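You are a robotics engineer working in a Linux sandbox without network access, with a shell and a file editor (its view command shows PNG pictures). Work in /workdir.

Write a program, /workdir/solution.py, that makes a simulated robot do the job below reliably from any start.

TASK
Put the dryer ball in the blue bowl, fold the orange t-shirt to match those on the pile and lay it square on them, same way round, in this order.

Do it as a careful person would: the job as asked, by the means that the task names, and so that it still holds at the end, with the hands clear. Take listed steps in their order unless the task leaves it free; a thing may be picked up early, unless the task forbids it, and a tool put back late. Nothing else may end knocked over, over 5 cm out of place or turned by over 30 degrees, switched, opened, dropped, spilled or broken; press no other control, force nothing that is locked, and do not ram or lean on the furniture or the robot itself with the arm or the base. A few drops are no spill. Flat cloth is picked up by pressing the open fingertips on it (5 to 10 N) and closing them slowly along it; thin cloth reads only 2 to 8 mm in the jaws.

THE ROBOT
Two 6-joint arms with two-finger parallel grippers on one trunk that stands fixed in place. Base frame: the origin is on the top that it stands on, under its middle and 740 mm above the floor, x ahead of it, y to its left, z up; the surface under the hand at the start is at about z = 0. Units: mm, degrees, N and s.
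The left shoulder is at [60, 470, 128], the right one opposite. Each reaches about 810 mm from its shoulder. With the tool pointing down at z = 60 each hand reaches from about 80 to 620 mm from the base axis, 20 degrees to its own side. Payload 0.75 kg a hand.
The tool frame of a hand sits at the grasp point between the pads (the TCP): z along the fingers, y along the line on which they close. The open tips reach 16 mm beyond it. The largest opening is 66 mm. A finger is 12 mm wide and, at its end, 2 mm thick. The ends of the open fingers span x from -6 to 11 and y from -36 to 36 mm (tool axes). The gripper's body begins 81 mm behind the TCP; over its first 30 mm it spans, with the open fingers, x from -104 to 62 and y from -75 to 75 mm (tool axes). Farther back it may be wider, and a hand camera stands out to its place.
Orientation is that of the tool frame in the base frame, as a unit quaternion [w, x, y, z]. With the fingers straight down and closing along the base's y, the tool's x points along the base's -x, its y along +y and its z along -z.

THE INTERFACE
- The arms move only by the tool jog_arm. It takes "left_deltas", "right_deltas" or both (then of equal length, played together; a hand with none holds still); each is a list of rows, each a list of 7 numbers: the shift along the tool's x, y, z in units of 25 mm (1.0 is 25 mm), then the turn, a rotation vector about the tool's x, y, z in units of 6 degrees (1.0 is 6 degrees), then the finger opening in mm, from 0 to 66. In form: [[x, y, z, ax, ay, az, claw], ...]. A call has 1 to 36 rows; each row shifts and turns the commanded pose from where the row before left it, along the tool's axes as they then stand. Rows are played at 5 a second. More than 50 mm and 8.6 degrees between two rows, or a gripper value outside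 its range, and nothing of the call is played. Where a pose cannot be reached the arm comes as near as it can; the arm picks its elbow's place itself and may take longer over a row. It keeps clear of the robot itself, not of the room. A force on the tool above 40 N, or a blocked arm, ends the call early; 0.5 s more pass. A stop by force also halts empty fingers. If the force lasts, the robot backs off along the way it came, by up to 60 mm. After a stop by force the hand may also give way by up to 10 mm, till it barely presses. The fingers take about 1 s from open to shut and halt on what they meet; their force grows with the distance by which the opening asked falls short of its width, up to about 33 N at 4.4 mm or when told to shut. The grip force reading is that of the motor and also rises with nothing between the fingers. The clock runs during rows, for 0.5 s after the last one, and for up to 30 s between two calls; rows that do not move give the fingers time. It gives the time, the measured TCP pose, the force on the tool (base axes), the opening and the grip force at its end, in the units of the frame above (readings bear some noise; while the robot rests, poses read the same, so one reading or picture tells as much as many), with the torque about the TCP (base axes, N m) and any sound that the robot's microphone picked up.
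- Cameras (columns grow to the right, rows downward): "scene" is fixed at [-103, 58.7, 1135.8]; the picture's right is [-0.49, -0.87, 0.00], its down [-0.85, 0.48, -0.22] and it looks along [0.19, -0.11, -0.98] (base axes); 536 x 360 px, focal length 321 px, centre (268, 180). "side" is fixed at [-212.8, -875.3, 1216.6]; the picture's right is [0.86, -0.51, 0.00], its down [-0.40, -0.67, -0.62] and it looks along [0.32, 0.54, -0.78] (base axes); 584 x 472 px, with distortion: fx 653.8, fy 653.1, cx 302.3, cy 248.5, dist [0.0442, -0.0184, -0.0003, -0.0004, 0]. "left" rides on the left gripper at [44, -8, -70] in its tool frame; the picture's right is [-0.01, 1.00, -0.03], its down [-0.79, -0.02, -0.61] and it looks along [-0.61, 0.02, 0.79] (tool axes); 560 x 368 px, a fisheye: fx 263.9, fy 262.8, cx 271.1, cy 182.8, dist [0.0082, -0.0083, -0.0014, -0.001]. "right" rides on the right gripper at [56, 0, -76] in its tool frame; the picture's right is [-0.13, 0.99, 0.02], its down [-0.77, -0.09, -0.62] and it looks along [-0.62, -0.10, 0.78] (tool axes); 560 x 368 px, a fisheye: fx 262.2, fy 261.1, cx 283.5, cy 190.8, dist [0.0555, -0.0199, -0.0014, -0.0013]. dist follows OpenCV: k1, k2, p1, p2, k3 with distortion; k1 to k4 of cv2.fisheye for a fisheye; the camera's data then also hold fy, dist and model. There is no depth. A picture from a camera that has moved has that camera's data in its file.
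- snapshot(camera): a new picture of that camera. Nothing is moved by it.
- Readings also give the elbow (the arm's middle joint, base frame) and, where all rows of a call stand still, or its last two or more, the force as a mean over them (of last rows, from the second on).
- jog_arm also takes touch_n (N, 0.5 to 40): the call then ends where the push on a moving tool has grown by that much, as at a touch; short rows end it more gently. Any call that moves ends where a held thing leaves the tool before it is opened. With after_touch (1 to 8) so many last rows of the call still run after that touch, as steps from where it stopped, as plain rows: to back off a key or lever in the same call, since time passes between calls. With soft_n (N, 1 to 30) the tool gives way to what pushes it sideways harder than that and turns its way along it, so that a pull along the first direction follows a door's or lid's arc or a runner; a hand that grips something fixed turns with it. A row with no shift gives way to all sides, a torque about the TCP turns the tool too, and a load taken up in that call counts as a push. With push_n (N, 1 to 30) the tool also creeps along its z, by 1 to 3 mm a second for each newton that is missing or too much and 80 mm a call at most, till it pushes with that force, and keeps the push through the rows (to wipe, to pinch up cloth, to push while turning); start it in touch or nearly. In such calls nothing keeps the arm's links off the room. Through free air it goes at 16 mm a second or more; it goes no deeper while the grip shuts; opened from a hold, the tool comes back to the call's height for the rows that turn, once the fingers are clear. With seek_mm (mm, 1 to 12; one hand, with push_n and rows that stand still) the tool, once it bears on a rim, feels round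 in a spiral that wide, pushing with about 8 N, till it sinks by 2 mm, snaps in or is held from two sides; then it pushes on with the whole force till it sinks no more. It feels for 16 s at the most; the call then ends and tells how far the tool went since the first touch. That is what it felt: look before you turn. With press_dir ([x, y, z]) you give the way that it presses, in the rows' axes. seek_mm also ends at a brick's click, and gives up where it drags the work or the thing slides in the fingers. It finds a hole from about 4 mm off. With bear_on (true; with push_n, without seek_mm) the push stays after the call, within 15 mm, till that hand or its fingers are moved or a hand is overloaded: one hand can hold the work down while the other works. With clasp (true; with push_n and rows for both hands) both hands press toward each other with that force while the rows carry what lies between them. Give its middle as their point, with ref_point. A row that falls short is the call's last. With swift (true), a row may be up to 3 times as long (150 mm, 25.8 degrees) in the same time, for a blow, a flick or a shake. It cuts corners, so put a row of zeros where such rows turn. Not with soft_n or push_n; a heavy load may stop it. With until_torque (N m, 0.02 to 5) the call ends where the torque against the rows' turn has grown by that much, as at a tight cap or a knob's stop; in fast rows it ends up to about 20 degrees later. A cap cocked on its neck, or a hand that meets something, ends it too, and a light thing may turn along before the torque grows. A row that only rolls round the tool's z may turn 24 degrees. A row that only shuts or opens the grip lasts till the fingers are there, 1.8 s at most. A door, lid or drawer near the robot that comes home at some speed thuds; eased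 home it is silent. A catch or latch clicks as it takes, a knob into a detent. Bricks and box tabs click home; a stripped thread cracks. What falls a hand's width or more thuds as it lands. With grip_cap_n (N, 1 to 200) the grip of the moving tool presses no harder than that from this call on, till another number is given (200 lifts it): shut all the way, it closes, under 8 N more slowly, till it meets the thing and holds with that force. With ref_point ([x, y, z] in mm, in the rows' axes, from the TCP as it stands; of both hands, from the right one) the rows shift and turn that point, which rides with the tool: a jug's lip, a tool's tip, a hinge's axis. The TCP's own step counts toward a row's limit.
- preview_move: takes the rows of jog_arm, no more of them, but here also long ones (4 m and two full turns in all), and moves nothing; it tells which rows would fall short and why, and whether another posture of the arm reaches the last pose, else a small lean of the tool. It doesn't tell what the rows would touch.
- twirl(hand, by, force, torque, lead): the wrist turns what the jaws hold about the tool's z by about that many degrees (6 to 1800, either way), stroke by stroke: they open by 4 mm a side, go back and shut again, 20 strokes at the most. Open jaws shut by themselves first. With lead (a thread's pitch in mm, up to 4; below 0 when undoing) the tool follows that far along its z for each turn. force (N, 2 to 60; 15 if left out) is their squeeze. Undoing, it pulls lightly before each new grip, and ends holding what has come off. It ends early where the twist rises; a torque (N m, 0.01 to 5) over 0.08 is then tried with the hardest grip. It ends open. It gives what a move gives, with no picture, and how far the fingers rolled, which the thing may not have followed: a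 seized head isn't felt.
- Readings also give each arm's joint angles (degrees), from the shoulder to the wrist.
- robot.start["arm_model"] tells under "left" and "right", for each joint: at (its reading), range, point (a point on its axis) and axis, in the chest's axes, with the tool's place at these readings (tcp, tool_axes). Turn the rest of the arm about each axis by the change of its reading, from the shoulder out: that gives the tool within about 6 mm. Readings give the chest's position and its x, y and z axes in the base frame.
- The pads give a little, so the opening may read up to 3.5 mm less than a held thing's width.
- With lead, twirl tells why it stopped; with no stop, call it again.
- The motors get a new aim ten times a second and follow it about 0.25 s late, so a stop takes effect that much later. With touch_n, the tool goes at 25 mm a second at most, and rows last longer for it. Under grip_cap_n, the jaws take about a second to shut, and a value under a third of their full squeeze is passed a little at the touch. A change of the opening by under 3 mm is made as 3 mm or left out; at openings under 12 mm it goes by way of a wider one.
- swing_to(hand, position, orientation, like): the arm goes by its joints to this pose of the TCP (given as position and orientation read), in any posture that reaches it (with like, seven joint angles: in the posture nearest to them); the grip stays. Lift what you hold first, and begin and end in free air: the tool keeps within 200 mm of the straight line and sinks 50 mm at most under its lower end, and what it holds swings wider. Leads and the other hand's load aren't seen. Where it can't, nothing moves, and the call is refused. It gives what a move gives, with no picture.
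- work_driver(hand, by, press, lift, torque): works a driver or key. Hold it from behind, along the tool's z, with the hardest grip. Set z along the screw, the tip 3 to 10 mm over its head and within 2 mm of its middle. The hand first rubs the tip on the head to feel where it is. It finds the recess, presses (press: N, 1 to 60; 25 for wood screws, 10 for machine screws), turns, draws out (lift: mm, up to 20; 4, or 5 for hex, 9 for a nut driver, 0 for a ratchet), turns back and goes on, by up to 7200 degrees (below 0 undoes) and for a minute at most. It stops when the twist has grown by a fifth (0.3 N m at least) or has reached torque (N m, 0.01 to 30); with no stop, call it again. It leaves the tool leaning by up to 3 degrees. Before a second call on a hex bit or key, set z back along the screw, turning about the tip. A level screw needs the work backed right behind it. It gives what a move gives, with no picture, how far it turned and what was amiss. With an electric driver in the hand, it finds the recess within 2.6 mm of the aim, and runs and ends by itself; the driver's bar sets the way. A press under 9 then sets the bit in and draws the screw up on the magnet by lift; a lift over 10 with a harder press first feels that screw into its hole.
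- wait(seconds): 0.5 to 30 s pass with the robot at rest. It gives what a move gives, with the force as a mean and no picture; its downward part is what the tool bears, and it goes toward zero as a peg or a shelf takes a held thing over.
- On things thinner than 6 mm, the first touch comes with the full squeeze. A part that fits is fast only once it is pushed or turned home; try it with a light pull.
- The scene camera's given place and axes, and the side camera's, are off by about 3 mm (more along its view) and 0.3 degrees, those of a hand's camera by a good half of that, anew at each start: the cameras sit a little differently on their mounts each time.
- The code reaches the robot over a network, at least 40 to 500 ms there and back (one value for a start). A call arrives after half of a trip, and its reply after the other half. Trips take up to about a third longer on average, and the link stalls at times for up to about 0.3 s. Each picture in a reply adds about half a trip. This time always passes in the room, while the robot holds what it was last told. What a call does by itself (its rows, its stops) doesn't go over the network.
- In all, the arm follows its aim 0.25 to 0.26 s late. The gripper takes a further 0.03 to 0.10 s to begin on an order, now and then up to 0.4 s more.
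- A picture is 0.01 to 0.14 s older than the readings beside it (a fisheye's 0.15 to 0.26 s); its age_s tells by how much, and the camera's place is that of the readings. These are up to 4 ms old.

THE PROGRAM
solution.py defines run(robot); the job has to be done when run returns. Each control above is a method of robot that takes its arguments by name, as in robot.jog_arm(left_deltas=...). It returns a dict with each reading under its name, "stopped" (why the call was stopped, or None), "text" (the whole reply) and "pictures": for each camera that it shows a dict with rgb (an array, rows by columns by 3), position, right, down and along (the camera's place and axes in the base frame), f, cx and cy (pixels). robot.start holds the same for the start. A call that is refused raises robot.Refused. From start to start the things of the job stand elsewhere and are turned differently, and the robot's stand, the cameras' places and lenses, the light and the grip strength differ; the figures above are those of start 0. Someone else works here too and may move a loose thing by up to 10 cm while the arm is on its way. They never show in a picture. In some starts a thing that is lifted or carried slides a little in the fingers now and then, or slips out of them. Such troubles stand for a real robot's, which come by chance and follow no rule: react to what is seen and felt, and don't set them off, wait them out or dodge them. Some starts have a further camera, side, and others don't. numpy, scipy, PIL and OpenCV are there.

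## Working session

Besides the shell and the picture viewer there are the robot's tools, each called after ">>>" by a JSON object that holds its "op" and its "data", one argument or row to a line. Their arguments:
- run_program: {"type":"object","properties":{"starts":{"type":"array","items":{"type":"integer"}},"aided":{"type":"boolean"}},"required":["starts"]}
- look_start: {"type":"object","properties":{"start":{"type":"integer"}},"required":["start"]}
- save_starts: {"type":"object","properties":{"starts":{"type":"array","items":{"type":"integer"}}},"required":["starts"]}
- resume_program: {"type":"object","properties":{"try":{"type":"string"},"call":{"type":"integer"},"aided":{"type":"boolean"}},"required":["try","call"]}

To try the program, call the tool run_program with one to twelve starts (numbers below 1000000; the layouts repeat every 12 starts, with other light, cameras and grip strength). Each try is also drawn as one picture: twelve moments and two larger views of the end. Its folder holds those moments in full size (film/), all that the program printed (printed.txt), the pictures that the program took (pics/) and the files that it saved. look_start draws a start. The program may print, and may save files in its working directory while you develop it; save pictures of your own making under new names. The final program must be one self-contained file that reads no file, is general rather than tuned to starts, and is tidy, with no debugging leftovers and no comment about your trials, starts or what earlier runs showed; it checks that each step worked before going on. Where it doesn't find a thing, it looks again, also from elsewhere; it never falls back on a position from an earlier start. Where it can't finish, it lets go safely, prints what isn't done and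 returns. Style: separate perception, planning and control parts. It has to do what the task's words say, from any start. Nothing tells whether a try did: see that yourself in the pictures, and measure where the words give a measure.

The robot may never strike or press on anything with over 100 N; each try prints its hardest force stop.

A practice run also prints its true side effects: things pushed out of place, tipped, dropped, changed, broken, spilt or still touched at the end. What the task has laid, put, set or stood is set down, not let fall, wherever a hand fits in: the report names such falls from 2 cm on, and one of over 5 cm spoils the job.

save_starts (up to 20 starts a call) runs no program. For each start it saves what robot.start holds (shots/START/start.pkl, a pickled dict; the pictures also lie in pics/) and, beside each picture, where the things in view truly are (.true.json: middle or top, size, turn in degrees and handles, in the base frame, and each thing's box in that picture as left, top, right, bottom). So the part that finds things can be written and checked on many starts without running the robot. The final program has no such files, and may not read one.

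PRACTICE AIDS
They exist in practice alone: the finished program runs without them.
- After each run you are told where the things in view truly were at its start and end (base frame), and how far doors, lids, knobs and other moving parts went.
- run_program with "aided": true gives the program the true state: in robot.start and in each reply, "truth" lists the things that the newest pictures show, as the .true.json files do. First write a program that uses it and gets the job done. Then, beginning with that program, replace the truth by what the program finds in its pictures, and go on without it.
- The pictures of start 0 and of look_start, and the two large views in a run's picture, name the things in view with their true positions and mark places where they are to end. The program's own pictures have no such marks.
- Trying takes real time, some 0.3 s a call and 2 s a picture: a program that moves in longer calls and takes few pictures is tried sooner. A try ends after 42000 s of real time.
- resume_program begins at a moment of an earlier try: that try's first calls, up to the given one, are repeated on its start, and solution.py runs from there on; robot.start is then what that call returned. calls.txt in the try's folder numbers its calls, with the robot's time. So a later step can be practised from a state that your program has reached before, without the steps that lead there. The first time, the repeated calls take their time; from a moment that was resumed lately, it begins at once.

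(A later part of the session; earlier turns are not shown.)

```bash
cd /workdir; cat src/3_planning.py
```

```text
# ======================================================================================
# Planning
# ======================================================================================

WIDE_OPEN = 66.0
TRAVEL_HEIGHT = 110.0
SLIDE_RADIUS = 300.0
HEM_LINE = TRUNK_RADIUS + 27
HEM_GRIP, HEM_SHORT = 25.0, 32.0
# How far the hanging parcel swings on to the left when it is carried to the pile.
SWING = 12.0

Waypoint = namedtuple("Waypoint", "tip turn opening speed", defaults=(None, None, None, 220.0))
# For each hand, the waypoints on which its fingers close along a surface, and those that follow.
Handling = namedtuple("Handling", "grips paths")

# Half of a spread t-shirt's outline, from the middle of its hem to the middle of its neck.
SHIRT_SHAPE = np.array([(0, 0), (0, 168), (70, 168), (265, 160), (268, 195), (352, 225), (405, 140),
                        (420, 60), (408, 0)], float)
# Outer points of the gripper's body, in tool axes from the fingertips.
GRIPPER_BODY = np.array([(-104, 0, -97), (-50, 0, -97), (0, 75, -97), (0, -75, -97), (62, 0, -97)], float)


def nearest_hand(point):
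    return min(HANDS, key=lambda hand: reach(hand, point))


def yaw_closing_along(hand, point, direction, roll=0.0):
    """Of the two yaws that close the fingers along a bearing, the one nearer to a wrist roll."""
    wanted = reach_bearing(hand, point) + roll
    return wanted + wrapped(direction - 90 - wanted, 180)


def clears_trunk(hand, tip, turn, opening):
    """Whether fingertips, gripper and forearm keep clear of the trunk, which thins upward."""
    fingertips = tip + turn.apply([(0, side * opening / 2, 0) for side in (1, -1)])
    forearm = np.linspace(*Posture(hand, tip, turn).pivots[2:4], 12)
    return all(np.linalg.norm(points[:, :2], axis=1).min() > least for points, least in (
        (fingertips, TRUNK_RADIUS + 20), (tip + turn.apply(GRIPPER_BODY), TRUNK_RADIUS), (forearm, 40)))


def standing_turn(hand, spot, closing, least_lean=0, opening=36.0):
    """A turn with both fingertips on the table, closing as nearly along a bearing as reach allows."""
    def awkwardness(option):
        side, skew, lean = option
        return abs(skew) + 0.7 * lean + 0.03 * abs(wrapped(closing + side - reach_bearing(hand, spot)))

    sides = [side for side in (90, -90) if not least_lean or heading(closing + side)[1] * SIDE[hand] < 0]
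    tip = at_height(spot, 0)
    beyond = tip + at_height(12 * heading(reach_bearing(hand, spot)), 0)
    for side, skew, lean in sorted(product(sides, range(-60, 61, 5), range(least_lean, 43, 2)),
                                   key=awkwardness):
        turn = tool(closing + side + skew, lean, closing + side + skew)
        if Posture(hand, beyond, turn).feasible() and clears_trunk(hand, tip, turn, opening):
            return turn
    raise Setback(f"the {hand} hand cannot stand at {np.round(spot[:2])}")


def share_out(things, places):
    """Give one of two things to each hand, so that the arms do not cross."""
    def effort(hands):
        return sum(reach(hand, place) ** 2 for hand, place in zip(hands, places))
    return dict(zip(min((HANDS, HANDS[::-1]), key=effort), things))


def parked(hand):
    tip = SHOULDER[hand] + [280, 30 * SIDE[hand], 70]
    return Waypoint(tip, tool(reach_bearing(hand, tip)))


def viewpoint(hand, point):
    """A high pose from which the hand's camera looks down on a point, clear of the fingers."""
    outward = reach_bearing(hand, point)
    point = point + max(190 - reach(hand, point), 0) * heading(outward)
    yaw = 90 * round((outward + 120 * SIDE[hand]) / 90)
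    turn = tool(yaw, 20, yaw + 180)
    for height in range(470, 290, -20):
        tip = at_height(point + 18 * heading(yaw), height) + turn.apply([-50.0, 0.0, 88.0])
        if Posture(hand, tip, turn).stretch < 580:
            break
    return Waypoint(tip, turn, WIDE_OPEN)


def route(hand, start, goal, height=TRAVEL_HEIGHT):
    """Up, across and down again; in front of the trunk, and without winding the wrist up."""
    first, last = (at_height(end.tip, max(end.tip[2], height)) for end in (start, goal))
    middle = (first + last) / 2
    if first[1] * last[1] < 0:
        middle[0] = max(middle[0], 170)
    roll = np.mean([wrapped(yaw_of(end.turn) - reach_bearing(hand, end.tip)) for end in (start, goal)])
    return [Waypoint(first, speed=goal.speed),
            Waypoint(middle, tool(reach_bearing(hand, middle) + roll), goal.opening, goal.speed),
            goal._replace(tip=last), goal._replace(speed=min(goal.speed, 170))]


class Room:
    """The free room on the table."""

    def __init__(self, edge, bowl, pile):
        self.edge, self.bowl, self.pile = edge, bowl, pile
        self.things = [bowl, pile.grown(PILE_RIM), Round(np.zeros(2), TRUNK_RADIUS), *ARM_FEET]

    def with_pile(self, pile):
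        return Room(self.edge, self.bowl, pile)

    def clearance(self, points):
        """The distance to the nearest thing that stands on the table; negative inside it."""
        return np.min([thing.distance(points) for thing in self.things], axis=0)

    def overhang(self, points):
        return self.edge.to_local(points)[..., 0]

    def free_spot(self, shirt, *others):
        """A bare spot that both hands reach."""
        free = np.minimum.reduce([self.clearance(GRID), -self.overhang(GRID) - 20, GRID[..., 0] - 60,
                                  CELL * ndimage.distance_transform_edt(~shirt.mask),
                                  *(thing.distance(GRID) for thing in others)])
        stretch = np.maximum(*(reach(hand, GRID) for hand in HANDS))
        merit = np.minimum(free, 65) - 0.02 * stretch - 0.4 * np.maximum(stretch - 570, 0)
        return GRID[np.unravel_index(np.argmax(merit), merit.shape)]

    def lane(self, x):
        """The free stretch across the table, as its lowest and highest y, at a distance ahead."""
        ys = np.arange(-300.0, 301.0, 4.0)
        points = level_points(x + np.arange(-50, 51, 25), ys, 0)[..., :2]
        free = ys[largest(self.clearance(points).min(axis=0) > 10)]
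        return free[0], free[-1]

    def crowding(self, place):
        """How badly a shirt that is spread along a frame is hemmed in."""
        half = np.concatenate([np.linspace(a, b, 5) for a, b in zip(SHIRT_SHAPE[1:], SHIRT_SHAPE[2:])])
        shape = place.to_world(np.concatenate([half, half * [1, -1]]))
        return np.sum(np.maximum(24 - self.clearance(shape), 0) ** 2)

    def folding_place(self):
        """Where the spread shirt fits best: a frame from its hem, by the trunk, to its neck."""
        def cost(place):
            return (self.crowding(place) + 3 * (place.angle - self.edge.angle / 2) ** 2
                    + 0.15 * place.origin[1] ** 2 + 0.3 * max(place.point(290, 0)[1], 0) ** 2)

        # Off the middle, a corner of the folded hem lies before the trunk and needs room for a finger.
        places = (Frame((HEM_LINE + 0.7 * max(abs(y - 4) - 14, 0), y), angle)
                  for y in range(-40, 61, 4) for angle in range(-7, 8))
        return min(places, key=cost)

    def slide_for_room(self):
        """How far the pile has to slide aside, so that the shirt can be spread."""
        def cost(distance):
            room = self.with_pile(slid(self.pile, 0, distance))
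            if distance and room.pile.distance(ARM_FEET[0].corners()).min() < 20:
                return np.inf
            return room.crowding(room.folding_place()) + 1500 * (distance > 0) + 3 * distance

        return min(takewhile(lambda distance: cost(distance) < np.inf, range(0, 161, 20)), key=cost)


def face_grip(spot, turn, opening):
    """Both fingers gather the cloth toward a spot."""
    return [Waypoint(at_height(spot, 0), turn, width) for width in np.linspace(opening, 0, 5)]


def edge_grip(held, outward, span, turn):
    """One finger stays on the cloth; the other comes from beyond its edge and sweeps that up."""
    return [Waypoint(at_height(held[:2] + width / 2 * heading(outward), 0), turn, width)
            for width in np.linspace(min(span, WIDE_OPEN), 0, 5)]


def plough_grip(held, inward, span, yaw, thickness):
    """One finger pins several layers down; the other, kept lower, ploughs their edge up to it."""
    opening = min(np.hypot(span, thickness), WIDE_OPEN)
    least_tilt = np.degrees(np.arcsin(thickness / opening))
    grip = []
    for share in np.linspace(0, 1, 9):
        width, tilt = opening * (1 - share), least_tilt + (23 - least_tilt) * share
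        back, up = heading(tilt) * width / 2
        tip = at_height(held + (min(20 * share, 5) - back) * heading(inward), up)
        grip.append(Waypoint(tip, tool(yaw, tilt, inward), width))
    return grip


def side_grips(shirt, frame, thickness):
    """Grips on both sides of the parcel, abreast of a frame, as deep as the hands have room for."""
    along, across = frame.to_local(shirt.outline.points).T
    grips = {}
    for hand, side in SIDE.items():
        edge = (side * across[np.abs(along) < 8]).max()
        held = np.clip(edge - 36, 46, 51)
        grips[hand] = plough_grip(frame.to_world((0, side * held)), frame.angle - 90 * side,
                                  max(edge + 4 - held, 30), frame.angle, thickness)
    return grips


def taut(grips, frame, pull):
    """How far to the left of a frame each hand must be to pull the cloth between the grips taut."""
    return {hand: frame.to_local(grip[-1].tip)[1] + pull * SIDE[hand] for hand, grip in grips.items()}


def rolled(hand, ahead, roll, lean):
    """A hand that points inward from its side of a bearing, rolled over about its fingers."""
    return tool(ahead - roll * SIDE[hand], lean, ahead - 90 * SIDE[hand])


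def fullest_roll(hand, tip, ahead, lean):
    """How far the wrist lets such a hand roll over."""
    rolls = (roll for roll in range(90, 161, 5)
             if 0 < SIDE[hand] * Posture(hand, tip, rolled(hand, ahead, roll, lean)).roll < 164)
    return max(rolls, default=90)


def stretching(shirt, deeper, room):
    """Hold a heap up by its sleeves, then draw it on to the table toward the robot."""
    cuffs = find_sleeves(shirt.outline)
    centre = np.mean([cuff.origin for cuff in cuffs], axis=0)
    low, high = room.lane(150)
    middle = np.clip((max(low, room.lane(340)[0]) + min(high, room.lane(340)[1])) / 2, -60, 60)
    grips, paths = {}, {}
    for hand, cuff in share_out(cuffs, [cuff.origin for cuff in cuffs]).items():
        spot = cuff.to_world((-28 - deeper, 0))
        yaw = yaw_closing_along(hand, spot, cuff.angle + 90, -50)
        grips[hand] = face_grip(spot, tool(yaw), 50.0)
        wide = middle + (215 - deeper) * SIDE[hand]
        end = np.clip(wide, low + 25, high - 25)
        turn = tool(yaw + np.clip(wrapped(-90 - yaw), -35, 35), 20, -70 * SIDE[hand])
        paths[hand] = [Waypoint(at_height(centre + 1.2 * (spot - centre), 150))]
        paths[hand] += [Waypoint(np.array(tip, float), turn) for tip in (
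            (330, wide, 340), (440, wide, 320), (380, wide, 180), (230, (wide + end) / 2, 105),
            (160, end, 65), (150, end, 15))]
    return Handling(grips, paths)


def spreading(shirt, deeper, body, room):
    """Lift the shirt by its hem, let it down beyond the table's edge and draw it in over that."""
    hem, place = (fit_body(shirt.outline) or body).frame, room.folding_place()
    grips, paths = {}, {}
    for hand in HANDS:
        side = SIDE[hand] * np.sign(hem.across[1])
        corner = Frame(find_corner(shirt, hem, side * hem.across - hem.along).origin, hem.angle)
        held, outward = corner.point(15 + deeper, -(16 + deeper) * side), hem.angle + 145 * side
        yaw = outward + 90 * side
        grips[hand] = edge_grip(held, outward, shirt.extent(held, outward) + 8, tool(yaw, 10, yaw))
    half = np.linalg.norm(grips["left"][-1].tip - grips["right"][-1].tip) / 2
    brink = -room.overhang(place.origin)
    stations = ((brink - 90, 470, 0), (brink + 30, 455, 0), (brink + 30, 250, 0), (brink - 40, 95, 10),
                (80, 55, 20), (16 + deeper, 30, 20), (8 + deeper, 11, 20))
    for hand, grip in grips.items():
        inward = place.angle - 90 * SIDE[hand]
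        paths[hand] = [Waypoint(grip[-1].tip + at_height(60 * hem.along, 200))]
        paths[hand] += [Waypoint(place.point(along, half * SIDE[hand], z),
                                 swung(lean, place.angle) * tool(inward, 18, inward))
                        for along, z, lean in stations]
    return Handling(grips, paths)


def flattening(body):
    """Strokes outward along the hem, which take the ridges out of the shirt's back."""
    frame, strokes = body.frame, {}
    for hand, side in SIDE.items():
        inward = frame.angle - 90 * side
        strokes[hand] = [Waypoint(frame.point(along, side * (body.width / 2 - inset), CLOTH_LEVEL),
                                  swung(10, frame.angle) * tool(inward, 20, inward), 0.0, 40)
                         for along, inset in ((24, 40), (20, 12))]
    return strokes


def setting_down(holds, room):
    """Lay cloth that the hands are left with down the length of the folding place."""
    if max(hold.tip[2] for hold in holds.values()) < 50:
        return {hand: [hold] for hand, hold in holds.items()}
    place = room.folding_place()
    middle = np.mean([hold.tip for hold in holds.values()], axis=0)
    height = max(middle[2], 300)
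    return {hand: [Waypoint(at_height(hold.tip, height))]
            + [Waypoint(place.point(along, 0, z) + at_height(hold.tip - middle, 0))
               for along, z in ((380, height), (300, 120), (150, 20))]
            for hand, hold in holds.items()}


def arch(start, end, rise, first_turn, last_turn):
    """The path on which an edge of cloth is turned over."""
    spin = (last_turn * first_turn.inv()).as_rotvec()
    path = []
    for angle in range(30, 181, 30):
        cos, sin = heading(angle)
        tip = start + (end - start) * (1 - cos) / 2 + rise * np.linalg.norm(end - start) / 2 * sin * UP
        turn = Rotation.from_rotvec(np.clip((angle - 30) / 130, 0, 1) * spin) * first_turn
        path.append(Waypoint(tip, turn, speed=130))
    return path


def sleeve_fold(shirt, deeper, body, hand, room):
    """Lay a hand's sleeve over the back, and with it the upper part of that side."""
    frame, side = body.frame, SIDE[hand]
    spots = GRID[CELL * ndimage.distance_transform_edt(shirt.mask) >= 22 + deeper]
    along, out = (frame.to_local(spots) * [1, side]).T
    skews, merits = (0, 15, 30, 45), []
    for skew in skews:
        outward = heading(frame.angle + side * (90 - skew))
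        fits = (room.overhang(spots + (34 + deeper) * outward) < -16) & np.all(
            [room.clearance(spots + (distance + deeper) * outward) > 19 for distance in (0, 28, 53)], axis=0)
        merits.append(np.where(fits, out - ((along - 335) / 12) ** 2 - 0.3 * skew, -np.inf))
    row, best = np.unravel_index(np.argmax(merits), np.shape(merits))
    held, skew = at_height(spots[best], 4), side * skews[row]
    outward = frame.angle + 90 * side
    doubled = np.interp(out[best] + shirt.extent(held, outward) - body.width / 2, (35, 65), (1, 0))
    end = frame.point(along[best] + 12 * doubled, side * (room.pile.width - 7 - 12 * doubled - out[best]), 22)
    first_turn = tool(frame.angle - skew, -6 * doubled, outward - skew)
    last_turn = tool(frame.angle + skew, 25, outward)
    return Handling({hand: edge_grip(held, outward - skew, 36 + deeper, first_turn)},
                    {hand: arch(held, end, 0.85, first_turn, last_turn)})


def corner_fold(shirt, deeper, body, hand, room):
    """Lay over the corner of the hem that a folded sleeve has left outside."""
    frame, side = body.frame, SIDE[hand]
    corner = find_corner(shirt, frame, side * frame.across - 0.35 * frame.along)
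    held, outward = corner.point(-26 - deeper, 0), corner.angle - 22 * side
    grip = edge_grip(held, outward, shirt.extent(held, outward) + 13, tool(outward - 90 * side))
    # The first fold drags the hem along with it, so it ends farther out.
    out = room.pile.width + (6 if hand == HANDS[0] else -1) + 0.7 * deeper - body.width / 2
    end = frame.point(18 + 0.7 * deeper, side * out, 17)
    for back in range(0, 70, 5):
        turn = tool(frame.angle - 22 * side, 35, frame.angle + side * (90 + back))
        if clears_trunk(hand, end - [12, 0, 0], turn, 24):
            break
    return Handling({hand: grip}, {hand: arch(held + 4 * UP, end, 1.15, grip[0].turn, turn)})


def drawing_in(shirt, deeper, body):
    """Lift the strip's hem so high that its collar comes in from beyond the table's edge."""
    strip = box_around(shirt.mask, body.frame.angle)
    frame, grips = strip.frame, {}
    along, across = frame.to_local(shirt.outline.points).T
    for hand, side in SIDE.items():
        out = (side * across[np.abs(along + strip.length / 2 - 30) < 10]).max() - 21
        held = frame.point(along[np.abs(side * across - out) < 7].min() + HEM_GRIP + deeper, side * out)
        for skew in (20, 30, 40):
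            outward, yaw = frame.angle + side * (180 - skew), frame.angle + side * (90 - skew)
            grips[hand] = edge_grip(held, outward, shirt.extent(held, outward) + 8, tool(yaw, 14, yaw + 180))
            if clears_trunk(hand, *grips[hand][0][:3]):
                break
    return Handling(grips, {hand: [Waypoint(grip[-1].tip + at_height(15 * frame.along, 205), speed=130)]
                            for hand, grip in grips.items()})


def half_fold(grips, collar):
    """Lay the lifted hem over to just short of a frame at the collar's end."""
    paths = {}
    for hand, across in taut(grips, collar, 2).items():
        upright = tool(collar.angle + 80 * SIDE[hand], 14, collar.angle - 90 * SIDE[hand])
        paths[hand] = [Waypoint(collar.point(-HEM_GRIP - HEM_SHORT - back, across, z),
                                swung(lean, collar.angle + 180) * upright, speed=120)
                       for back, z, lean in ((185, 172, 5), (92, 155, 20), (25, 104, 35), (0, 30, 40))]
    return paths


def lifting(shirt, deeper, parcel, hang):
    """Lift the parcel, which lies face down, near its collar end till it stands on its fold."""
    parcel = box_around(shirt.mask, parcel.frame.angle)
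    held = parcel.frame.moved(hang - parcel.length / 2)
    grips = side_grips(shirt, held, 9 + deeper / 6)
    return Handling(grips, {
        hand: [Waypoint(held.point(-back * hang, across, up * hang),
                        rolled(hand, held.angle, roll, lean), speed=140)
               for back, up, roll, lean in ((0.2, 0.55, 45, 45), (0.7, 1, 85, 55))]
        for hand, across in taut(grips, held, 20).items()})


def laying_back(handling):
    """Undo the lifting of the parcel."""
    return {hand: [handling.paths[hand][0], grip[-1]._replace(tip=grip[-1].tip + 14 * UP, speed=100)]
            for hand, grip in handling.grips.items()}


def laying_on(fold, hand, hang, beyond):
    """The path on which a hanging parcel is laid on the pile, somewhat beyond the place for its fold."""
    end = fold.point(-hang, 0, PILE_TOP + 24)
    lean = np.interp(reach(hand, end), (100, 250), (0, 38))
    roll = fullest_roll(hand, end, fold.angle, lean) - 90
    path = [Waypoint(fold.point(beyond - 90, -SWING, PILE_TOP + hang + 30),
                     rolled(hand, fold.angle, 90 + 0.8 * roll, 55), speed=100)]
    for back, up in ((0, 1.06), (0.3, 0.76), (0.66, 0.44), (0.88, 0.22), (1, 0.14)):
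        turn = rolled(hand, fold.angle, 90 + max(back, 0.8) * roll, 55 + back * (lean - 55))
        tip = fold.point(beyond - back * hang, -SWING * (1 - back), PILE_TOP + 4 + up * hang)
        path.append(Waypoint(tip, turn, speed=110))
    return path + [Waypoint(end, turn, speed=50)]


def stacking(holds, parcel, hang, pile, beyond):
    """Carry the lifted parcel over to the pile and lay it down face up."""
    fold, paths = pile.frame.moved(parcel.length / 2 + 5, 3), {}
    half = np.linalg.norm(holds["left"].tip - holds["right"].tip) / 2
    for hand, hold in holds.items():
        paths[hand] = [hold._replace(tip=at_height(hold.tip, PILE_TOP + hang + 30)),
                       *laying_on(fold.moved(0, half * SIDE[hand]), hand, hang, beyond)]
    return paths


def smoothing(holds):
    """Strokes outward from between where the hands let go, which take the slack out of the collar."""
    left, right = (holds[hand].tip for hand in HANDS)
    frame = Frame((left + right) / 2, bearing(left - right) - 90)
    # The stretched right arm keeps its hold best, so its stroke ends where the cloth is to stay.
    ends = {"left": [(0, 45), (0, 75)], "right": [(0, -47), (3, -68)]}
    return {hand: [Waypoint(frame.point(*end, STACK_LEVEL - 4), hold.turn, 0.0, 40) for end in ends[hand]]
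            for hand, hold in holds.items()}


def shifting(parcel, place, z):
    """Strokes on two opposite corners of the parcel, which shift it to a place."""
    strokes = {}
    for hand, side in SIDE.items():
        start, end = (frame.point(58 * side, 54 * side, z - 4) for frame in (parcel.frame, place))
        turn = tool(reach_bearing(hand, start))
        strokes[hand] = [Waypoint(tip, turn, 0.0, 40) for tip in (start, end + 8 * unit(end - start))]
    return strokes


def slid(pile, first, last):
    """The pile after it has slid from one distance to another along its track.

    The track leads straight to the left of the pile's own place, and in a curve to its right.
    """
    def on_track(distance):
        arm = Frame((-SLIDE_RADIUS, 0), np.degrees(min(distance, 0) / SLIDE_RADIUS))
        return Frame(arm.point(SLIDE_RADIUS, max(distance, 0)), arm.angle)

    start, end = on_track(first), on_track(last)
    return pile._replace(frame=Frame(pile.frame.to_world(start.to_local(end.origin)),
                                     pile.frame.angle + end.angle - start.angle))


def reach_beyond(pile, parcel, hang, reaches):
    """How far beyond its place on the pile the right hand can take the parcel."""
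    fold = pile.frame.moved(parcel.length / 2 + 5, -52)
    return next((beyond for beyond in range(40, -1, -2)
                 if all(reaches(step.tip + [4, 4, 0], step.turn)
                        for step in laying_on(fold, "right", hang, beyond)[:3])), -1)


def slide_for_reach(pile, distance, parcel, hang, reaches):
    """Where on its track the right hand reaches the pile with ease."""
    for goal in np.arange(distance, -181, -5):
        if reach_beyond(slid(pile, distance, goal), parcel, hang, reaches) >= 36:
            return goal - 13
    raise Setback("the pile is too far from the right hand")


def making_way(parcel, hang, room):
    """A place for the parcel that leaves the hands room on both its sides."""
    left, right = room.clearance([parcel.frame.point(hang - parcel.length / 2, side * parcel.width / 2)
                                  for side in (1, -1)])
    return parcel.frame.moved(0, -np.clip(min(70 - left, (right - left) / 2), 0, 80))


def sliding(pile, first, last):
    """The path on which the left hand's open fingertips slide the pile by its lowest shirt.

    Close to the arm's foot the hand tips outward, and its fingers stand closer to stay level.
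    """
    side = np.sign(last - first)
    push = [(third / 3, -2 * third, 12, 50) for third in range(4)]
    for tipping in range(1, 40, 2):
        path = []
        for share, gap, z, speed in ((0, 42, 45, 220), (0, 24, 12, 70), *push, (1, 35, 20, 90)):
            frame = slid(pile, first, first + share * (last - first)).frame
            ahead = frame.angle + 90 * side
            path.append(Waypoint(frame.point(22, -side * (pile.width / 2 + 9 + gap), z),
                                 swung(-tipping, frame.angle) * tool(ahead, 28, ahead),
                                 min(WIDE_OPEN, 400 / tipping), speed))
        if all(reach("left", Posture("left", step.tip, step.turn).pivots[3]) > 200 for step in path):
            break
    return path
```

```bash
cd /workdir; cat src/2_perception.py
```

```text
# ======================================================================================
# Perception
# ======================================================================================

CELL = 2.0
GRID_ORIGIN = np.array([-240.0, -620.0])
GRID = GRID_ORIGIN + CELL * np.moveaxis(np.indices((430, 620)), 0, -1)
CLOTH_LEVEL, PARCEL_LEVEL, BOWL_RIM, PILE_TOP = 4.0, 14.0, 40.0, 60.0
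STACK_LEVEL = PILE_TOP + PARCEL_LEVEL
# How far the pile's rounded edges reach beyond the flat top that is measured.
PILE_RIM = 8.0

Outline = namedtuple("Outline", "points normals")
Body = namedtuple("Body", "frame width match")


def sampled(image, pixels):
    pixels = pixels.astype(np.float32)
    return cv2.remap(image, pixels[..., 0], pixels[..., 1], cv2.INTER_LINEAR)


def level_points(xs, ys, z):
    x, y = np.meshgrid(xs, ys, indexing="ij")
    return np.dstack([x, y, np.full(x.shape, z)]).astype(float)


def balanced(picture):
    """The image relative to the table's colour: that of the pale, grey spots between the arms."""
    pixels = picture.project(level_points(range(-150, 440, 10), range(-520, 520, 10), 0))
    colours = sampled(picture.rgb, pixels)[picture.shows(pixels)]
    colours = colours[np.ptp(colours, axis=1) < 0.3 * colours.max(axis=1)]
    if len(colours) < 10:
        return picture.rgb / 190
    light = colours.sum(axis=1)
    return picture.rgb / np.median(colours[light > 0.7 * np.percentile(light, 97)], axis=0)


def from_above(picture, z):
    """The picture redrawn on the grid for things at height z, and the cells that it shows."""
    pixels = picture.project(np.dstack([GRID, np.full(GRID.shape[:2], z)]))
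    return sampled(balanced(picture), pixels), picture.shows(pixels)


def pale(colours, least):
    return (colours.min(axis=-1) > least) & (np.ptp(colours, axis=-1) < 0.22 * colours.max(axis=-1))


def deep_blue(colours):
    red, green, blue = np.moveaxis(colours, -1, 0)
    return (blue > 1.35 * red + 0.05) & (blue > 1.2 * green) & (blue > 0.35)


def teal(colours):
    red, green, blue = np.moveaxis(colours, -1, 0)
    return (green > 1.3 * red + 0.05) & (blue > 1.2 * red) & (blue < 1.3 * green)


def orange(colours):
    """Where the colours are at least half way from the table's to the shirt's."""
    red, green, blue = np.moveaxis(colours, -1, 0)
    warmth = (red - blue) / (red + 0.05)
    core = (warmth > 0.33) & (red > 1.1 * green) & (red > 0.6)
    level = np.median(warmth[core]) if core.sum() > 50 else 0.6
    return (warmth > 0.5 * level) & (red > green) & (red > 0.25)


def largest(mask):
    labels, count = ndimage.label(mask)
    return labels == 1 + np.argmax(np.bincount(labels.ravel())[1:]) if count else mask


def border(mask, smoothing=1.5):
    """The outer border of a mask's largest part as (row, column), with its outward normals."""
    contours, _ = cv2.findContours(mask.astype(np.uint8), cv2.RETR_EXTERNAL, cv2.CHAIN_APPROX_NONE)
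    cells = max(contours, key=cv2.contourArea)[:, 0, ::-1].astype(float)
    tangents = ndimage.gaussian_filter1d(cells, 2.5 * smoothing, axis=0, order=1, mode="wrap")
    normals = tangents[:, ::-1] * [1, -1]
    normals /= np.maximum(np.linalg.norm(normals, axis=1, keepdims=True), 1e-9)
    cells = ndimage.gaussian_filter1d(cells, smoothing, axis=0, mode="wrap")
    return Outline(cells + 0.5 * normals, normals)


def outline_of(mask):
    cells, normals = border(mask)
    return Outline(GRID_ORIGIN + CELL * cells, normals)


def area(mask):
    return mask.sum() * CELL**2


def whole_patch(mask, seen, least_area):
    """The largest patch of a mask with its holes filled, unless it is small or partly unseen."""
    patch = ndimage.binary_fill_holes(largest(ndimage.binary_opening(mask & seen, iterations=2)))
    cut_off = (ndimage.binary_dilation(patch, iterations=2) & ~seen).any()
    return None if cut_off or area(patch) < least_area else patch


def box_around(mask, toward):
    """The rectangle that a mask's straight edges follow, its length roughly toward a bearing."""
    points, normals = outline_of(mask)
    facing = np.degrees(np.arctan2(normals[:, 1], normals[:, 0]))
    angle = cv2.minAreaRect(points.astype(np.float32))[2]
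    for _ in range(3):
        misses = wrapped(facing - angle, 90)
        angle += np.average(misses, weights=np.exp(-(misses / 14) ** 2))
    frame = Frame((0, 0), toward + wrapped(angle - toward, 90))
    low, high = np.percentile(frame.to_local(points), [2, 98], axis=0)
    return Box(Frame(frame.to_world((low + high) / 2), frame.angle), *(high - low))


def ball_rims(picture, image, centres, radius, step):
    """The image's values, every step degrees, round the outlines of balls at these centres."""
    sight = centres - picture.position
    first = np.cross(sight, [0.0, 1.0, 0.0])
    first, second = (v / np.linalg.norm(v, axis=1, keepdims=True)
                     for v in (first, np.cross(sight, first)))
    cos, sin = heading(np.arange(0, 360, step))[..., None]
    spokes = cos * first[:, None] + sin * second[:, None]
    return sampled(image, picture.project(centres[:, None] + radius * spokes))


def contrast(first, second):
    """The squared difference between colours, in which tint counts for more than brightness."""
    step = first - second
    return np.sum(step**2, axis=-1) + 12 * (step[..., 0] - step[..., 2]) ** 2


def roundness(picture, colours, centres, radius, band, step):
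    """The share of each ball's outline that shows as an edge between pale colours."""
    inner, rim, outer, beyond = (ball_rims(picture, colours, centres, radius + offset, step)
                                 for offset in (-band, 0, band, 13))
    across = contrast(inner, outer)
    along = contrast(np.roll(rim, 1, axis=1), np.roll(rim, -1, axis=1))
    along *= (2.5 * band / (radius * np.radians(step))) ** 2
    edges = (across - along) / (across + along + 0.025**2)
    return np.mean(edges * (pale(inner, 0.45) & pale(outer, 0.35) & pale(beyond, 0.4)), axis=1)


def fit_ball(picture, colours, rough):
    band = max(2.0, 1.3 * np.linalg.norm(rough - picture.position) / picture.focal[0])
    near, fits = np.arange(-8, 8.1, 1.0), []
    for radius in np.arange(23.0, 31.0):
        centres = level_points(rough[0] + near, rough[1] + near, radius).reshape(-1, 3)
        scores = roundness(picture, colours, centres, radius, band, 7.5)
        fits.append((scores.max(), Round(centres[np.argmax(scores), :2], radius)))
    return max(fits, key=lambda fit: fit[0])


def find_ball(picture, expected=None):
    """The ball on the open table. Where it is expected, a fainter outline will do."""
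    colours = cv2.GaussianBlur(balanced(picture), (0, 0), 1.0)
    centres = level_points(range(-160, 480, 5), range(-560, 560, 5), 26).reshape(-1, 3)
    centres = centres[(np.abs(centres[:, 1]) < 380) | (centres[:, 0] > 160)]
    centres = centres[np.linalg.norm(centres[:, :2], axis=1) > TRUNK_RADIUS + 20]
    plain = pale(colours, 0.7).astype(np.float32)
    centres = centres[ball_rims(picture, plain, centres, 10, 45).mean(axis=1) > 0.8]
    if not len(centres):
        return None
    centres, fits = centres[np.argsort(-roundness(picture, colours, centres, 26, 3.5, 15))], []
    while len(centres) and len(fits) < 7:
        fits.append(fit_ball(picture, colours, centres[0]))
        centres = centres[np.linalg.norm(centres - centres[0], axis=1) > 11]
    score, ball = max(fits, key=lambda fit: fit[0])
    likely = expected is not None and np.linalg.norm(ball.centre - expected) < 35
    return ball if score > (0.22 if likely else 0.42) else None


def glimpse(picture, colour, z):
    """The middle of the largest patch of a colour, even if the picture shows only part of it."""
    colours, seen = from_above(picture, z)
    patch = largest(ndimage.binary_opening(colour(colours) & seen, iterations=2))
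    return GRID[patch].mean(axis=0) if area(patch) > 1500 else None


def find_bowl(picture):
    colours, seen = from_above(picture, BOWL_RIM)
    patch = whole_patch(deep_blue(colours), seen, 4000)
    if patch is None:
        return None
    centre, radius = cv2.minEnclosingCircle(outline_of(patch).points.astype(np.float32))
    hull = cv2.contourArea(cv2.convexHull(GRID[patch].astype(np.float32)))
    return Round(np.array(centre), radius) if hull > 0.75 * np.pi * radius**2 else None


def ball_in_bowl(picture):
    """Whether the bowl holds the ball; None if the picture does not show the bowl."""
    bowl = find_bowl(picture)
    if bowl is None:
        return None
    inside = pale(from_above(picture, BOWL_RIM)[0], 0.7) & (bowl.distance(GRID) < -6)
    return area(ndimage.binary_opening(inside, iterations=3)) > 800


def find_pile(picture):
    """The pile's top shirt, with its frame pointing from the collar to the fold."""
    colours, seen = from_above(picture, PILE_TOP)
    stack = whole_patch(teal(colours), seen, 30000)
    if stack is None:
        return None
    light = colours[..., 1]
    top = whole_patch(stack & (light > 0.75 * np.median(light[stack])), seen, 28000)
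    if top is None or area(top & pale(colours, 0.7)) < 500:
        return None
    toward_print = GRID[top & pale(colours, 0.7)].mean(axis=0) - GRID[top].mean(axis=0)
    pile = box_around(top, bearing(toward_print))
    return pile if area(top) > 0.87 * pile.length * pile.width else None


def find_front_edge(picture):
    """A frame on the table's front edge, pointing outward."""
    colours = balanced(picture)
    distances, angles = np.arange(380, 600, 2), np.arange(-10, 10.1, 0.5)
    votes = np.zeros((len(angles), len(distances)))
    for row, angle in zip(votes, angles):
        points = level_points(distances, range(-500, 500, 8), 0)
        points[..., :2] = Frame((0, 0), angle).to_world(points[..., :2])
        pixels = picture.project(points)
        strip, seen = sampled(colours, pixels), picture.shows(pixels)
        step = np.abs(strip[6:] - strip[:-6]).max(axis=2)
        valid = seen[6:] & seen[:-6] & pale(strip[:-6], 0.7)
        row[3:-3] = (np.tanh(step / 0.1) * valid).sum(axis=1) / (valid.sum(axis=1) + 30)
    votes = ndimage.gaussian_filter(votes, 1.0)
    angle, distance = np.unravel_index(np.argmax(votes), votes.shape)
    edge = Frame(distances[distance] * heading(angles[angle]), angles[angle])
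    return edge if votes.max() > 0.35 else None


class Shirt:
    """The orange shirt from above. Later pictures fill in what the earlier ones do not show."""

    def __init__(self, pictures, z=CLOTH_LEVEL):
        cloth, white, known = np.zeros((3, *GRID.shape[:2]), bool)
        near = (np.abs(GRID[..., 1]) < 590) & (GRID[..., 0] > -150)
        for picture in pictures:
            colours, seen = from_above(picture, z)
            fresh = seen & (colours.max(axis=2) > 0.45) & ~ndimage.binary_erosion(known, iterations=2)
            cloth |= fresh & orange(colours * near[..., None])
            white |= fresh & pale(colours, 0.85)
            known |= fresh
        cloth = largest(ndimage.binary_opening(cloth))
        self.mask = ndimage.binary_fill_holes(cloth)
        self.area = area(self.mask)
        self.printed = self.mask & white
        self.outline = outline_of(self.mask) if self.mask.any() else None
        unknown = ndimage.binary_opening(~known & ~self.mask, iterations=8)
        self.cut_off = GRID[self.mask & ndimage.binary_dilation(unknown, iterations=3)]

    @property
    def middle(self):
        return GRID[self.mask].mean(axis=0)

    def extent(self, point, direction):
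        """How far the cloth goes from a point on it toward a bearing."""
        line = point[:2] + np.outer(np.arange(600), heading(direction))
        covered = ndimage.map_coordinates(self.mask, ((line - GRID_ORIGIN) / CELL).T, order=0)
        return float(np.argmin(covered))

    def half_width(self, frame, along, side):
        return self.extent(frame.point(along, 0), frame.angle + 90 * side)

    def centre_line(self, frame, *stations):
        """A frame through the cloth's middle at two stations along another frame."""
        first, last = (frame.point(at, (self.half_width(frame, at, 1) - self.half_width(frame, at, -1)) / 2)
                       for at in stations)
        return Frame(first, bearing(last - first))

    def far_end(self, frame):
        """How far the cloth goes along a frame, within a hand's width of it."""
        along, across = frame.to_local(self.outline.points).T
        return along[np.abs(across) < 100].max()


def has_moved(picture, colour, z, mask):
    """Whether a thing's colour shows well outside the cells that it covered."""
    colours, seen = from_above(picture, z)
    distance = CELL * ndimage.distance_transform_edt(~mask)
    patch = largest(ndimage.binary_opening(colour(colours * (distance < 110)[..., None]) & seen))
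    return area(patch & (distance > 12)) > 1000


def shirt_edge_rays(picture):
    """Rays of a hand camera to where the shirt borders on the bare table."""
    colours = cv2.GaussianBlur(balanced(picture), (0, 0), 1.0)
    cloth = ndimage.binary_opening(orange(colours), iterations=2)
    table = pale(colours, 0.55) & ~cloth
    edge = cloth & ~ndimage.binary_erosion(cloth, border_value=1)
    edge &= ndimage.binary_dilation(ndimage.binary_erosion(table, iterations=2), iterations=5)
    pixels = np.argwhere(edge)[::3, ::-1]
    return picture.rays(pixels) if len(pixels) else np.zeros((0, 3))


def fit_body(outline, widths=(265, 345), length=200):
    """The hem and the two sides next to it: a frame at the hem's middle, toward the neck."""
    steps = np.linalg.norm(outline.points - np.roll(outline.points, 1, axis=0), axis=1)
    best = None
    for angle in np.arange(0.0, 360.0, 1.0):
        frame = Frame((0, 0), angle)
        along, across = frame.to_local(outline.points).T
        facing = frame.turned_in(outline.normals)
        hem = (facing[:, 0] < -0.85) & (along < along.min() + 40)
        if hem.sum() < 20:
            continue
        start = np.median(along[hem])
        beside = along < start + length
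        sides = [beside & (sign * facing[:, 1] > 0.85) for sign in (1, -1)]
        if min(side.sum() for side in sides) < 15:
            continue
        left, right = (np.median(across[side]) for side in sides)
        if not widths[0] < left - right < widths[1]:
            continue
        stray = beside & ((across > left + 20) | (across < right - 20))
        misses = np.select([hem, *sides], [along - start, across - left, across - right], 1e3)
        matched = steps @ np.where(stray, -1.0, 1 / (1 + (misses / 10) ** 2))
        match = matched / (left - right + 2 * length)
        if best is None or match > best.match:
            best = Body(Frame(frame.point(start, (left + right) / 2), angle), left - right, match)
    return best


def find_sleeves(outline):
    """Frames at the two cuffs of a heap, pointing out of the sleeves.

    A dropped shirt fans out between two straight flanks, and each of them ends in a sleeve.
    """
    def flank_length(angle):
        out = outline.points @ heading(angle)
        return np.sum((out > out.max() - 12) & (outline.normals @ heading(angle) > 0.9))

    lengths = {angle: flank_length(angle) for angle in range(0, 360, 4)}
    flanks = max(((angle, (angle + spread) % 360) for angle in lengths for spread in range(96, 144, 4)),
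                 key=lambda pair: lengths[pair[0]] * lengths[pair[1]])
    cuffs = []
    for angle, sign in zip(flanks, (1, -1)):
        frame = Frame((0, 0), angle - 90 * sign)
        along, out = (frame.to_local(outline.points) * [1, sign]).T
        end = along[out > out.max() - 32].max()
        cuffs.append(Frame(frame.point(end, sign * (out.max() - 23)), frame.angle))
    return cuffs


def find_corner(shirt, hem, direction):
    """A frame on the hem's corner that lies farthest in a direction, pointing out of the cloth."""
    points = shirt.outline.points[hem.to_local(shirt.outline.points)[:, 0] < 110]
    corner = points[np.argmax(points @ direction)]
    cloth = GRID[shirt.mask & (np.linalg.norm(GRID - corner, axis=-1) < 45)]
    return Frame(corner, bearing(corner - cloth.mean(axis=0)))


def lies_spread(shirt, body):
    """Whether the shirt lies flat and face down, at full length, with its hem toward the robot."""
    flat = body.match > 0.78 and shirt.area > 1.2 * body.width**2
    return flat and abs(body.frame.angle) < 15 and area(shirt.printed) < 800


def flares(shirt, body, side):
    """Whether the hem's corner lies outside the fold on one side of the shirt."""
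    frame = body.frame
    corner = find_corner(shirt, frame, side * frame.across - 0.35 * frame.along)
    return side * frame.to_local(corner.origin)[1] > shirt.half_width(frame, 200, side) + 22


def shows_front(shirt, parcel):
    """Whether the folded shirt's print is on top, and toward the end that its frame points to."""
    return area(shirt.printed) > 800 and parcel.frame.to_local(GRID[shirt.printed].mean(axis=0))[0] > 0


class Calibration:
    """Running estimate of how an arm's true place differs from its readings."""

    def __init__(self, hand):
        self.hand = hand
        self.offsets = np.zeros(9)
        spread = np.r_[np.radians([0.6, 0.5, 0.7, 2.0, 2.0, 2.0]), 7.0, 7.0, 7.0]
        self.information = np.diag(spread**-2.0)

    def error(self, tip, turn):
        """The turn about the origin and the shift that lead from a reading to the true pose."""
        return (Posture(self.hand, tip, turn).twists() @ self.offsets).reshape(2, 3)

    def corrected(self, tip, turn, sign=1):
        """The true pose for a pose as read; with sign -1, the reading for a true pose."""
        spin, shift = sign * self.error(tip, turn)
        return tip + shift + np.cross(spin, tip), Rotation.from_rotvec(spin) * turn

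    def observe_height(self, tip, turn, z, spread=1.5):
        """Take in that the fingertips, read at this pose, are truly at height z."""
        slope = np.r_[np.cross(tip, UP), UP] @ Posture(self.hand, tip, turn).twists()
        self.information += np.outer(slope, slope) / spread**2
        miss = z - tip[2] - slope @ self.offsets
        self.offsets += np.linalg.solve(self.information, slope * miss / spread**2)

    def observe_outline(self, tip, turn, eye, rays, outline, z=CLOTH_LEVEL, spread=2.5):
        """Take in that rays of the hand camera, as read, truly end on a known outline."""
        twists = Posture(self.hand, tip, turn).twists()
        tree = cKDTree(outline.points)
        rays = rays[rays[:, 2] < -0.45]
        if len(rays) < 10:
            return
        offsets = self.offsets
        for tolerance in (25, 18, 12, 8, 6, 5, 5):
            spin, shift = np.split(twists @ offsets, 2)
            origin, turned = eye + shift + np.cross(spin, eye), Rotation.from_rotvec(spin).apply(rays)
            ranges = (z - origin[2]) / turned[:, 2]
            points = origin + turned * ranges[:, None]
            gaps, nearest = tree.query(points[:, :2])
            normals = outline.normals[nearest]
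            misses = np.sum((points[:, :2] - outline.points[nearest]) * normals, axis=1)
            slant = -np.sum(normals * turned[:, :2], axis=1) / turned[:, 2]
            pull = np.column_stack([normals, slant])
            slopes = np.hstack([np.cross(points, pull), pull]) @ twists
            # Points within a few cm of each other share their error, so they count as one.
            crowd = cKDTree(points).query_ball_point(points, 25.0, return_length=True)
            weights = 1 / (crowd * spread**2 * (1 + 4 * slant**2) * (1 + (gaps / tolerance) ** 2) ** 2)
            gained = slopes.T @ (weights[:, None] * slopes)
            offsets = offsets - np.linalg.solve(
                self.information + gained,
                slopes.T @ (weights * misses) + self.information @ (offsets - self.offsets))
        if np.median(gaps) < 5:
            self.offsets, self.information = offsets, self.information + gained
```

```bash
cd /workdir; cat src/4_control.py; cat tools/seq.py tools/hf.py tools/pr tools/ev
```

```text
# ======================================================================================
# Control
# ======================================================================================

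ROWS_PER_SECOND, ROWS_PER_CALL = 5, 36
SHIFT_UNIT, TURN_UNIT = 25.0, 6.0
LONGEST_SHIFT, LONGEST_TURN = 46.0, 8.3
JOINT_FRICTION = 11.0


class Slip(Setback):
    """What the fingers held has left them."""


class Arm:
    """What is known of one arm: its last command, its readings and its calibration."""

    def __init__(self, hand, reply):
        self.hand = hand
        self.calibration = Calibration(hand)
        self.read(reply)
        self.adopt_reading()
        self.opening = min(self.width, WIDE_OPEN)

    def read(self, reply):
        w, x, y, z = reply[self.hand + "_orientation"]
        turn = Rotation.from_quat([x, y, z, w])
        self.reading = np.array(reply[self.hand + "_position"]) + turn.apply(TCP_TO_TIP), turn
        self.force = np.array(reply[self.hand + "_ft_force"], float)
        self.width = float(reply[self.hand + "_grip_width"])

    def adopt_reading(self):
        self.command = self.reading

    @property
    def tip(self):
        return self.calibration.corrected(*self.reading)[0]

    @property
    def goal(self):
        return Waypoint(*self.calibration.corrected(*self.command), self.opening)

    @property
    def holds(self):
        return self.opening < 1 and self.width > 0.7

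    @property
    def lag(self):
        """How far sideways the fingertips have come to rest from their command."""
        return np.clip((self.reading[0] - self.command[0])[:2], -6, 6)

    @property
    def stiffness(self):
        """Newtons for each mm by which the fingertips are commanded into the table."""
        return float(np.clip(1.2 * (510 / reach(self.hand, self.tip)) ** 2.5, 0.5, 4.0))

    def command_for(self, tip, turn):
        """The pose to command for a true one, leaned as the reach demands; None if out of reach."""
        outward = reach_bearing(self.hand, tip)
        for lean in sorted(range(-40, 100, 2), key=abs):
            command = self.calibration.corrected(tip, swung(lean, outward) * turn, -1)
            if Posture(self.hand, *command).feasible():
                return command
        return None

    def rows_needed(self, command, speed, swift):
        shift = np.linalg.norm(command[0] - self.command[0])
        turn = np.degrees((self.command[1].inv() * command[1]).magnitude())
        fewest = max(shift / LONGEST_SHIFT, turn / LONGEST_TURN) / (2 if swift else 1)
        return int(np.ceil(max(shift * ROWS_PER_SECOND / speed, fewest, 1)))

    def rows_to(self, command, opening, count):
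        """Rows that lead evenly to a new command, which then counts as given."""
        (tip, turn), first_opening = self.command, self.opening
        stride = (command[0] - tip) / count
        spin = (turn.inv() * command[1]).as_rotvec(degrees=True) / count
        step = Rotation.from_rotvec(spin, degrees=True)
        rows = []
        for width in np.linspace(first_opening, opening, count + 1)[1:]:
            shift = turn.inv().apply(stride) + TCP_TO_TIP - step.apply(TCP_TO_TIP)
            rows.append(np.r_[shift / SHIFT_UNIT, spin / TURN_UNIT, width].tolist())
            turn = turn * step
        self.command, self.opening = command, opening
        return rows


class Rig:
    """The robot's two arms and its cameras."""

    def __init__(self, robot):
        self.robot = robot
        self.arms = {hand: Arm(hand, robot.start) for hand in HANDS}

    def picture(self, camera, outline=None, z=CLOTH_LEVEL, spread=2.5):
        """A new picture. A hand camera first calibrates its arm on the shirt's outline, if given."""
        picture = Picture(self.robot.snapshot(camera=camera)["pictures"][camera])
        arm = self.arms.get(camera)
        if arm and outline:
            arm.calibration.observe_outline(*arm.reading, picture.position, shirt_edge_rays(picture),
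                                            outline, z, spread)
        if arm:
            picture.displace(*arm.calibration.error(*arm.reading))
        return picture

    def travel(self, goals, height=TRAVEL_HEIGHT):
        self.move({hand: route(hand, self.arms[hand].goal, goal, height)
                   for hand, goal in goals.items()})

    def park(self):
        goals = {hand: parked(hand) for hand, arm in self.arms.items()
                 if np.linalg.norm(arm.tip - parked(hand).tip) > 30}
        if goals:
            self.travel(goals)

    def move(self, paths, **options):
        """Lead the hands through their waypoints, in step with each other."""
        rows = {hand: [] for hand in paths}
        legs = {hand: self._legs(hand, path) for hand, path in paths.items()}
        for index in range(max(map(len, legs.values()))):
            leg = {hand: own[min(index, len(own) - 1)] for hand, own in legs.items()}
            count = max(self.arms[hand].rows_needed(command, speed, options.get("swift"))
                        for hand, (command, _, speed) in leg.items())
            for hand, (command, opening, _) in leg.items():
                rows[hand] += self.arms[hand].rows_to(command, opening, count)
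        self._play(rows, options)

    def _legs(self, hand, path):
        arm = self.arms[hand]
        last, legs = arm.goal, []
        for waypoint in path:
            last = Waypoint(*(old if new is None else new for old, new in zip(last, waypoint)))
            command = arm.command_for(last.tip, last.turn)
            if command is None:
                raise Setback(f"the {hand} hand cannot reach {np.round(last.tip)}")
            legs.append((command, last.opening, last.speed))
        return legs

    def _play(self, rows, options):
        for first in range(0, max(map(len, rows.values())), ROWS_PER_CALL):
            part = {hand + "_deltas": own[first:first + ROWS_PER_CALL] for hand, own in rows.items()}
            try:
                reply = self.robot.jog_arm(**part, **options)
            except self.robot.Refused as refusal:
                reply = dict(self.robot.wait(seconds=0.5), stopped=str(refusal))
            for arm in self.arms.values():
                arm.read(reply)
            if reply["stopped"] or "out of reach" in reply["text"]:
                for hand in rows:
                    self.arms[hand].adopt_reading()
                reason = reply["stopped"] or "out of reach"
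                raise (Slip if "left the tool" in reason else Setback)(f"a move was cut short ({reason})")

    def catch_up(self, direction):
        """Make up for how far friction has left the hands behind along a direction on the table."""
        way = at_height(direction, 0)
        self.move({hand: [Waypoint(arm.goal.tip + way * (way @ (arm.goal.tip - arm.tip)), speed=40)]
                   for hand, arm in self.arms.items()})

    def press(self, spots, force):
        """Lower the fingertips to spots on a surface, whose height is roughly known, till they bear."""
        paths = {}
        for hand, spot in spots.items():
            arm = self.arms[hand]
            aim = spot[:2] - arm.lag
            paths[hand] = [Waypoint(at_height(aim, arm.goal.tip[2] - 4), speed=60),
                           Waypoint(at_height(aim, spot[2] + 12), speed=120),
                           Waypoint(at_height(aim, spot[2] - force / arm.stiffness), speed=50)]
        for _ in range(12):
            self.move(paths)
            paths = {}
            for hand in spots:
                arm = self.arms[hand]
                lack = force - arm.force[2]
                if not -7 < lack < 2.5:
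                    deeper = lack / arm.stiffness + 1.5 * (lack > 0)
                    paths[hand] = [Waypoint(arm.goal.tip - deeper * UP)]
            if not paths:
                return
        raise Setback("the fingertips did not come to rest on the surface")

    def feel_table(self, hand, spot, turn):
        """Touch the bare table gently, to learn its height for this arm."""
        arm = self.arms[hand]
        self.travel({hand: Waypoint(at_height(spot, 26), turn, 14.0)})
        idle = arm.force[2]
        lowest = turn.apply(list(product((-6, 6), (-9, 9), [0])))[:, 2].min()
        for z in np.arange(14.0 - lowest, -40.0, -min(4.0, 8 / arm.stiffness)):
            self.move({hand: [Waypoint(at_height(spot, z), speed=50)]})
            if arm.force[2] > idle + 6:
                return arm.calibration.observe_height(*arm.reading, -lowest)
        raise Setback("the table was not felt")

    def pinch(self, grips, force):
        """Press the open fingertips on the cloth and close them slowly along it."""
        self.press({hand: grip[0].tip + UP for hand, grip in grips.items()}, force)
        pressed = {hand: self.arms[hand].goal.tip - grip[0].tip for hand, grip in grips.items()}
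        for _ in range(5):
            try:
                return self.move({hand: [step._replace(tip=step.tip + pressed[hand])
                                         for step in grip[1:] + 2 * grip[-1:]
                                         if step.opening <= self.arms[hand].width]
                                  for hand, grip in grips.items()})
            except Slip:
                continue  # A ridge of cloth may pop out while the rest is being gathered.
        raise Setback("the fingers could not be shut on the cloth")

    def stroke(self, strokes, force=7.5):
        """Press the shut fingertips on a surface and draw them along it."""
        height = max(start.tip[2] for start, _ in strokes.values()) + 62
        above = {hand: Waypoint(at_height(start.tip, height), start.turn, 0.0)
                 for hand, (start, _) in strokes.items()}
        if all(np.linalg.norm(goal.tip - self.arms[hand].tip) < 90 for hand, goal in above.items()):
            self.move({hand: [goal._replace(speed=120)] for hand, goal in above.items()})
        else:
            self.travel(above)
        self.press({hand: start.tip for hand, (start, _) in strokes.items()}, force)
        self.move({hand: [end._replace(tip=self.arms[hand].goal.tip + end.tip - start.tip)]
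                   for hand, (start, end) in strokes.items()})
        self.move({hand: [Waypoint(at_height(self.arms[hand].tip, height), speed=120)] for hand in strokes})

    def let_go(self, hands):
        """Open the fingers just enough, so that they do not plough the cloth, and draw them off."""
        self.move({hand: [Waypoint(opening=24.0)] for hand in hands})
        paths = {}
        for hand in hands:
            tip, turn, *_ = self.arms[hand].goal
            eased = tip + JOINT_FRICTION / self.arms[hand].stiffness * UP
            paths[hand] = [Waypoint(eased)] + [Waypoint(eased + rise * UP - 25 * turn.apply(UP), speed=100)
                                               for rise in (15, 35)]
        self.move(paths)


"""seq.py run[,run..] [size] [cols]: every top view taken from high up by the left hand, with the side view before it"""
from sd import *
import json
W=int(sys.argv[2]) if len(sys.argv)>2 else 300; ims=[]
for r in sys.argv[1].split('+'):
  for d in dirs(r):
    for f in [sorted(glob.glob(d+'/pics/*left.png'))[int(l.split()[1])] for l in open(d+'/log.txt') if l.startswith('TOPVIEW')]:
        p=load(f)
        if p['position'][2]<330: continue
        t=top(p,80,0,560,0,560,2,False).astype(int); m=(t[...,2]-t[...,0]>50)
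        if m.sum()<3000: continue
        c=np.argwhere(m).mean(0); x,y=560-2*c[0],560-2*c[1]
        if y<150: continue
        t=cv2.resize(top(p,80,x-150,x+150,y-150,y+150,1,False),(W,W)); cv2.putText(t,d.split('/')[-1].replace('start',''),(2,12),0,0.45,(0,0,255),1)
        ims+=[t]
        s=[g for g in sorted(glob.glob(d+'/pics/*side.png')) if g<f]
        if len(sys.argv)<5: ims.append(crop(s[-1],W,65))
cv2.imwrite('/workdir/v/a.png',grid(ims,int(sys.argv[3]) if len(sys.argv)>3 else 6))
"""hf.py run:starts[+run:starts]: strip, lifted hem (left, right cam), release side view, parcel, plough views"""
from st import *
from sd import crop
ims=[]; W=250
for r in sys.argv[1].split('+'):
  for d in dirs(r):
    fs=sorted(glob.glob(d+'/pics/*.png')); cam=[f.split('_')[-1][:-4] for f in fs]
    i=[k for k in range(len(fs)-7) if cam[k:k+7]==['scene','left','right','scene','left','right','side']][-1]
    T=lambda f:cv2.resize(top(load(f),10,40,520,-240,240,1,False),(W,W),interpolation=cv2.INTER_AREA)
    R=lambda f:cv2.resize(cv2.imread(f)[:,96:464],(W,W),interpolation=cv2.INTER_AREA)
    t=T(fs[i-1]); cv2.putText(t,d.split('start')[-1],(2,12),0,0.45,(0,0,255),1)
    j=[k for k in range(i+7,len(fs)-4) if cam[k:k+4]==['scene','left','right','scene']][0]
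    ims+=[t,T(fs[i+3]),crop(fs[i+6],W,85),cv2.resize(top(load(fs[i+7]),14,170,470,-170,130,1,False),(W,W)),R(fs[j+1]),R(fs[j+2])]
cv2.imwrite('/workdir/v/a.png',grid(ims,6))
#!/bin/sh
for d in /workdir/runs/$1_start*; do echo ${d##*start} $(grep -h PROF $d/log.txt | cut -c5-); done
#!/bin/sh
for d in /workdir/runs/$1_start*; do echo ${d##*start} $(grep -h '^MISS\|^MOVED\|^SETBACK\|^excess\|^lifted\|^shift\|^FAIL\|^NOTE' $d/log.txt | sed -E 's/([0-9])\.[0-9]*/\1/g' | cut -c1-90 | tr '\n' ';'); done
```

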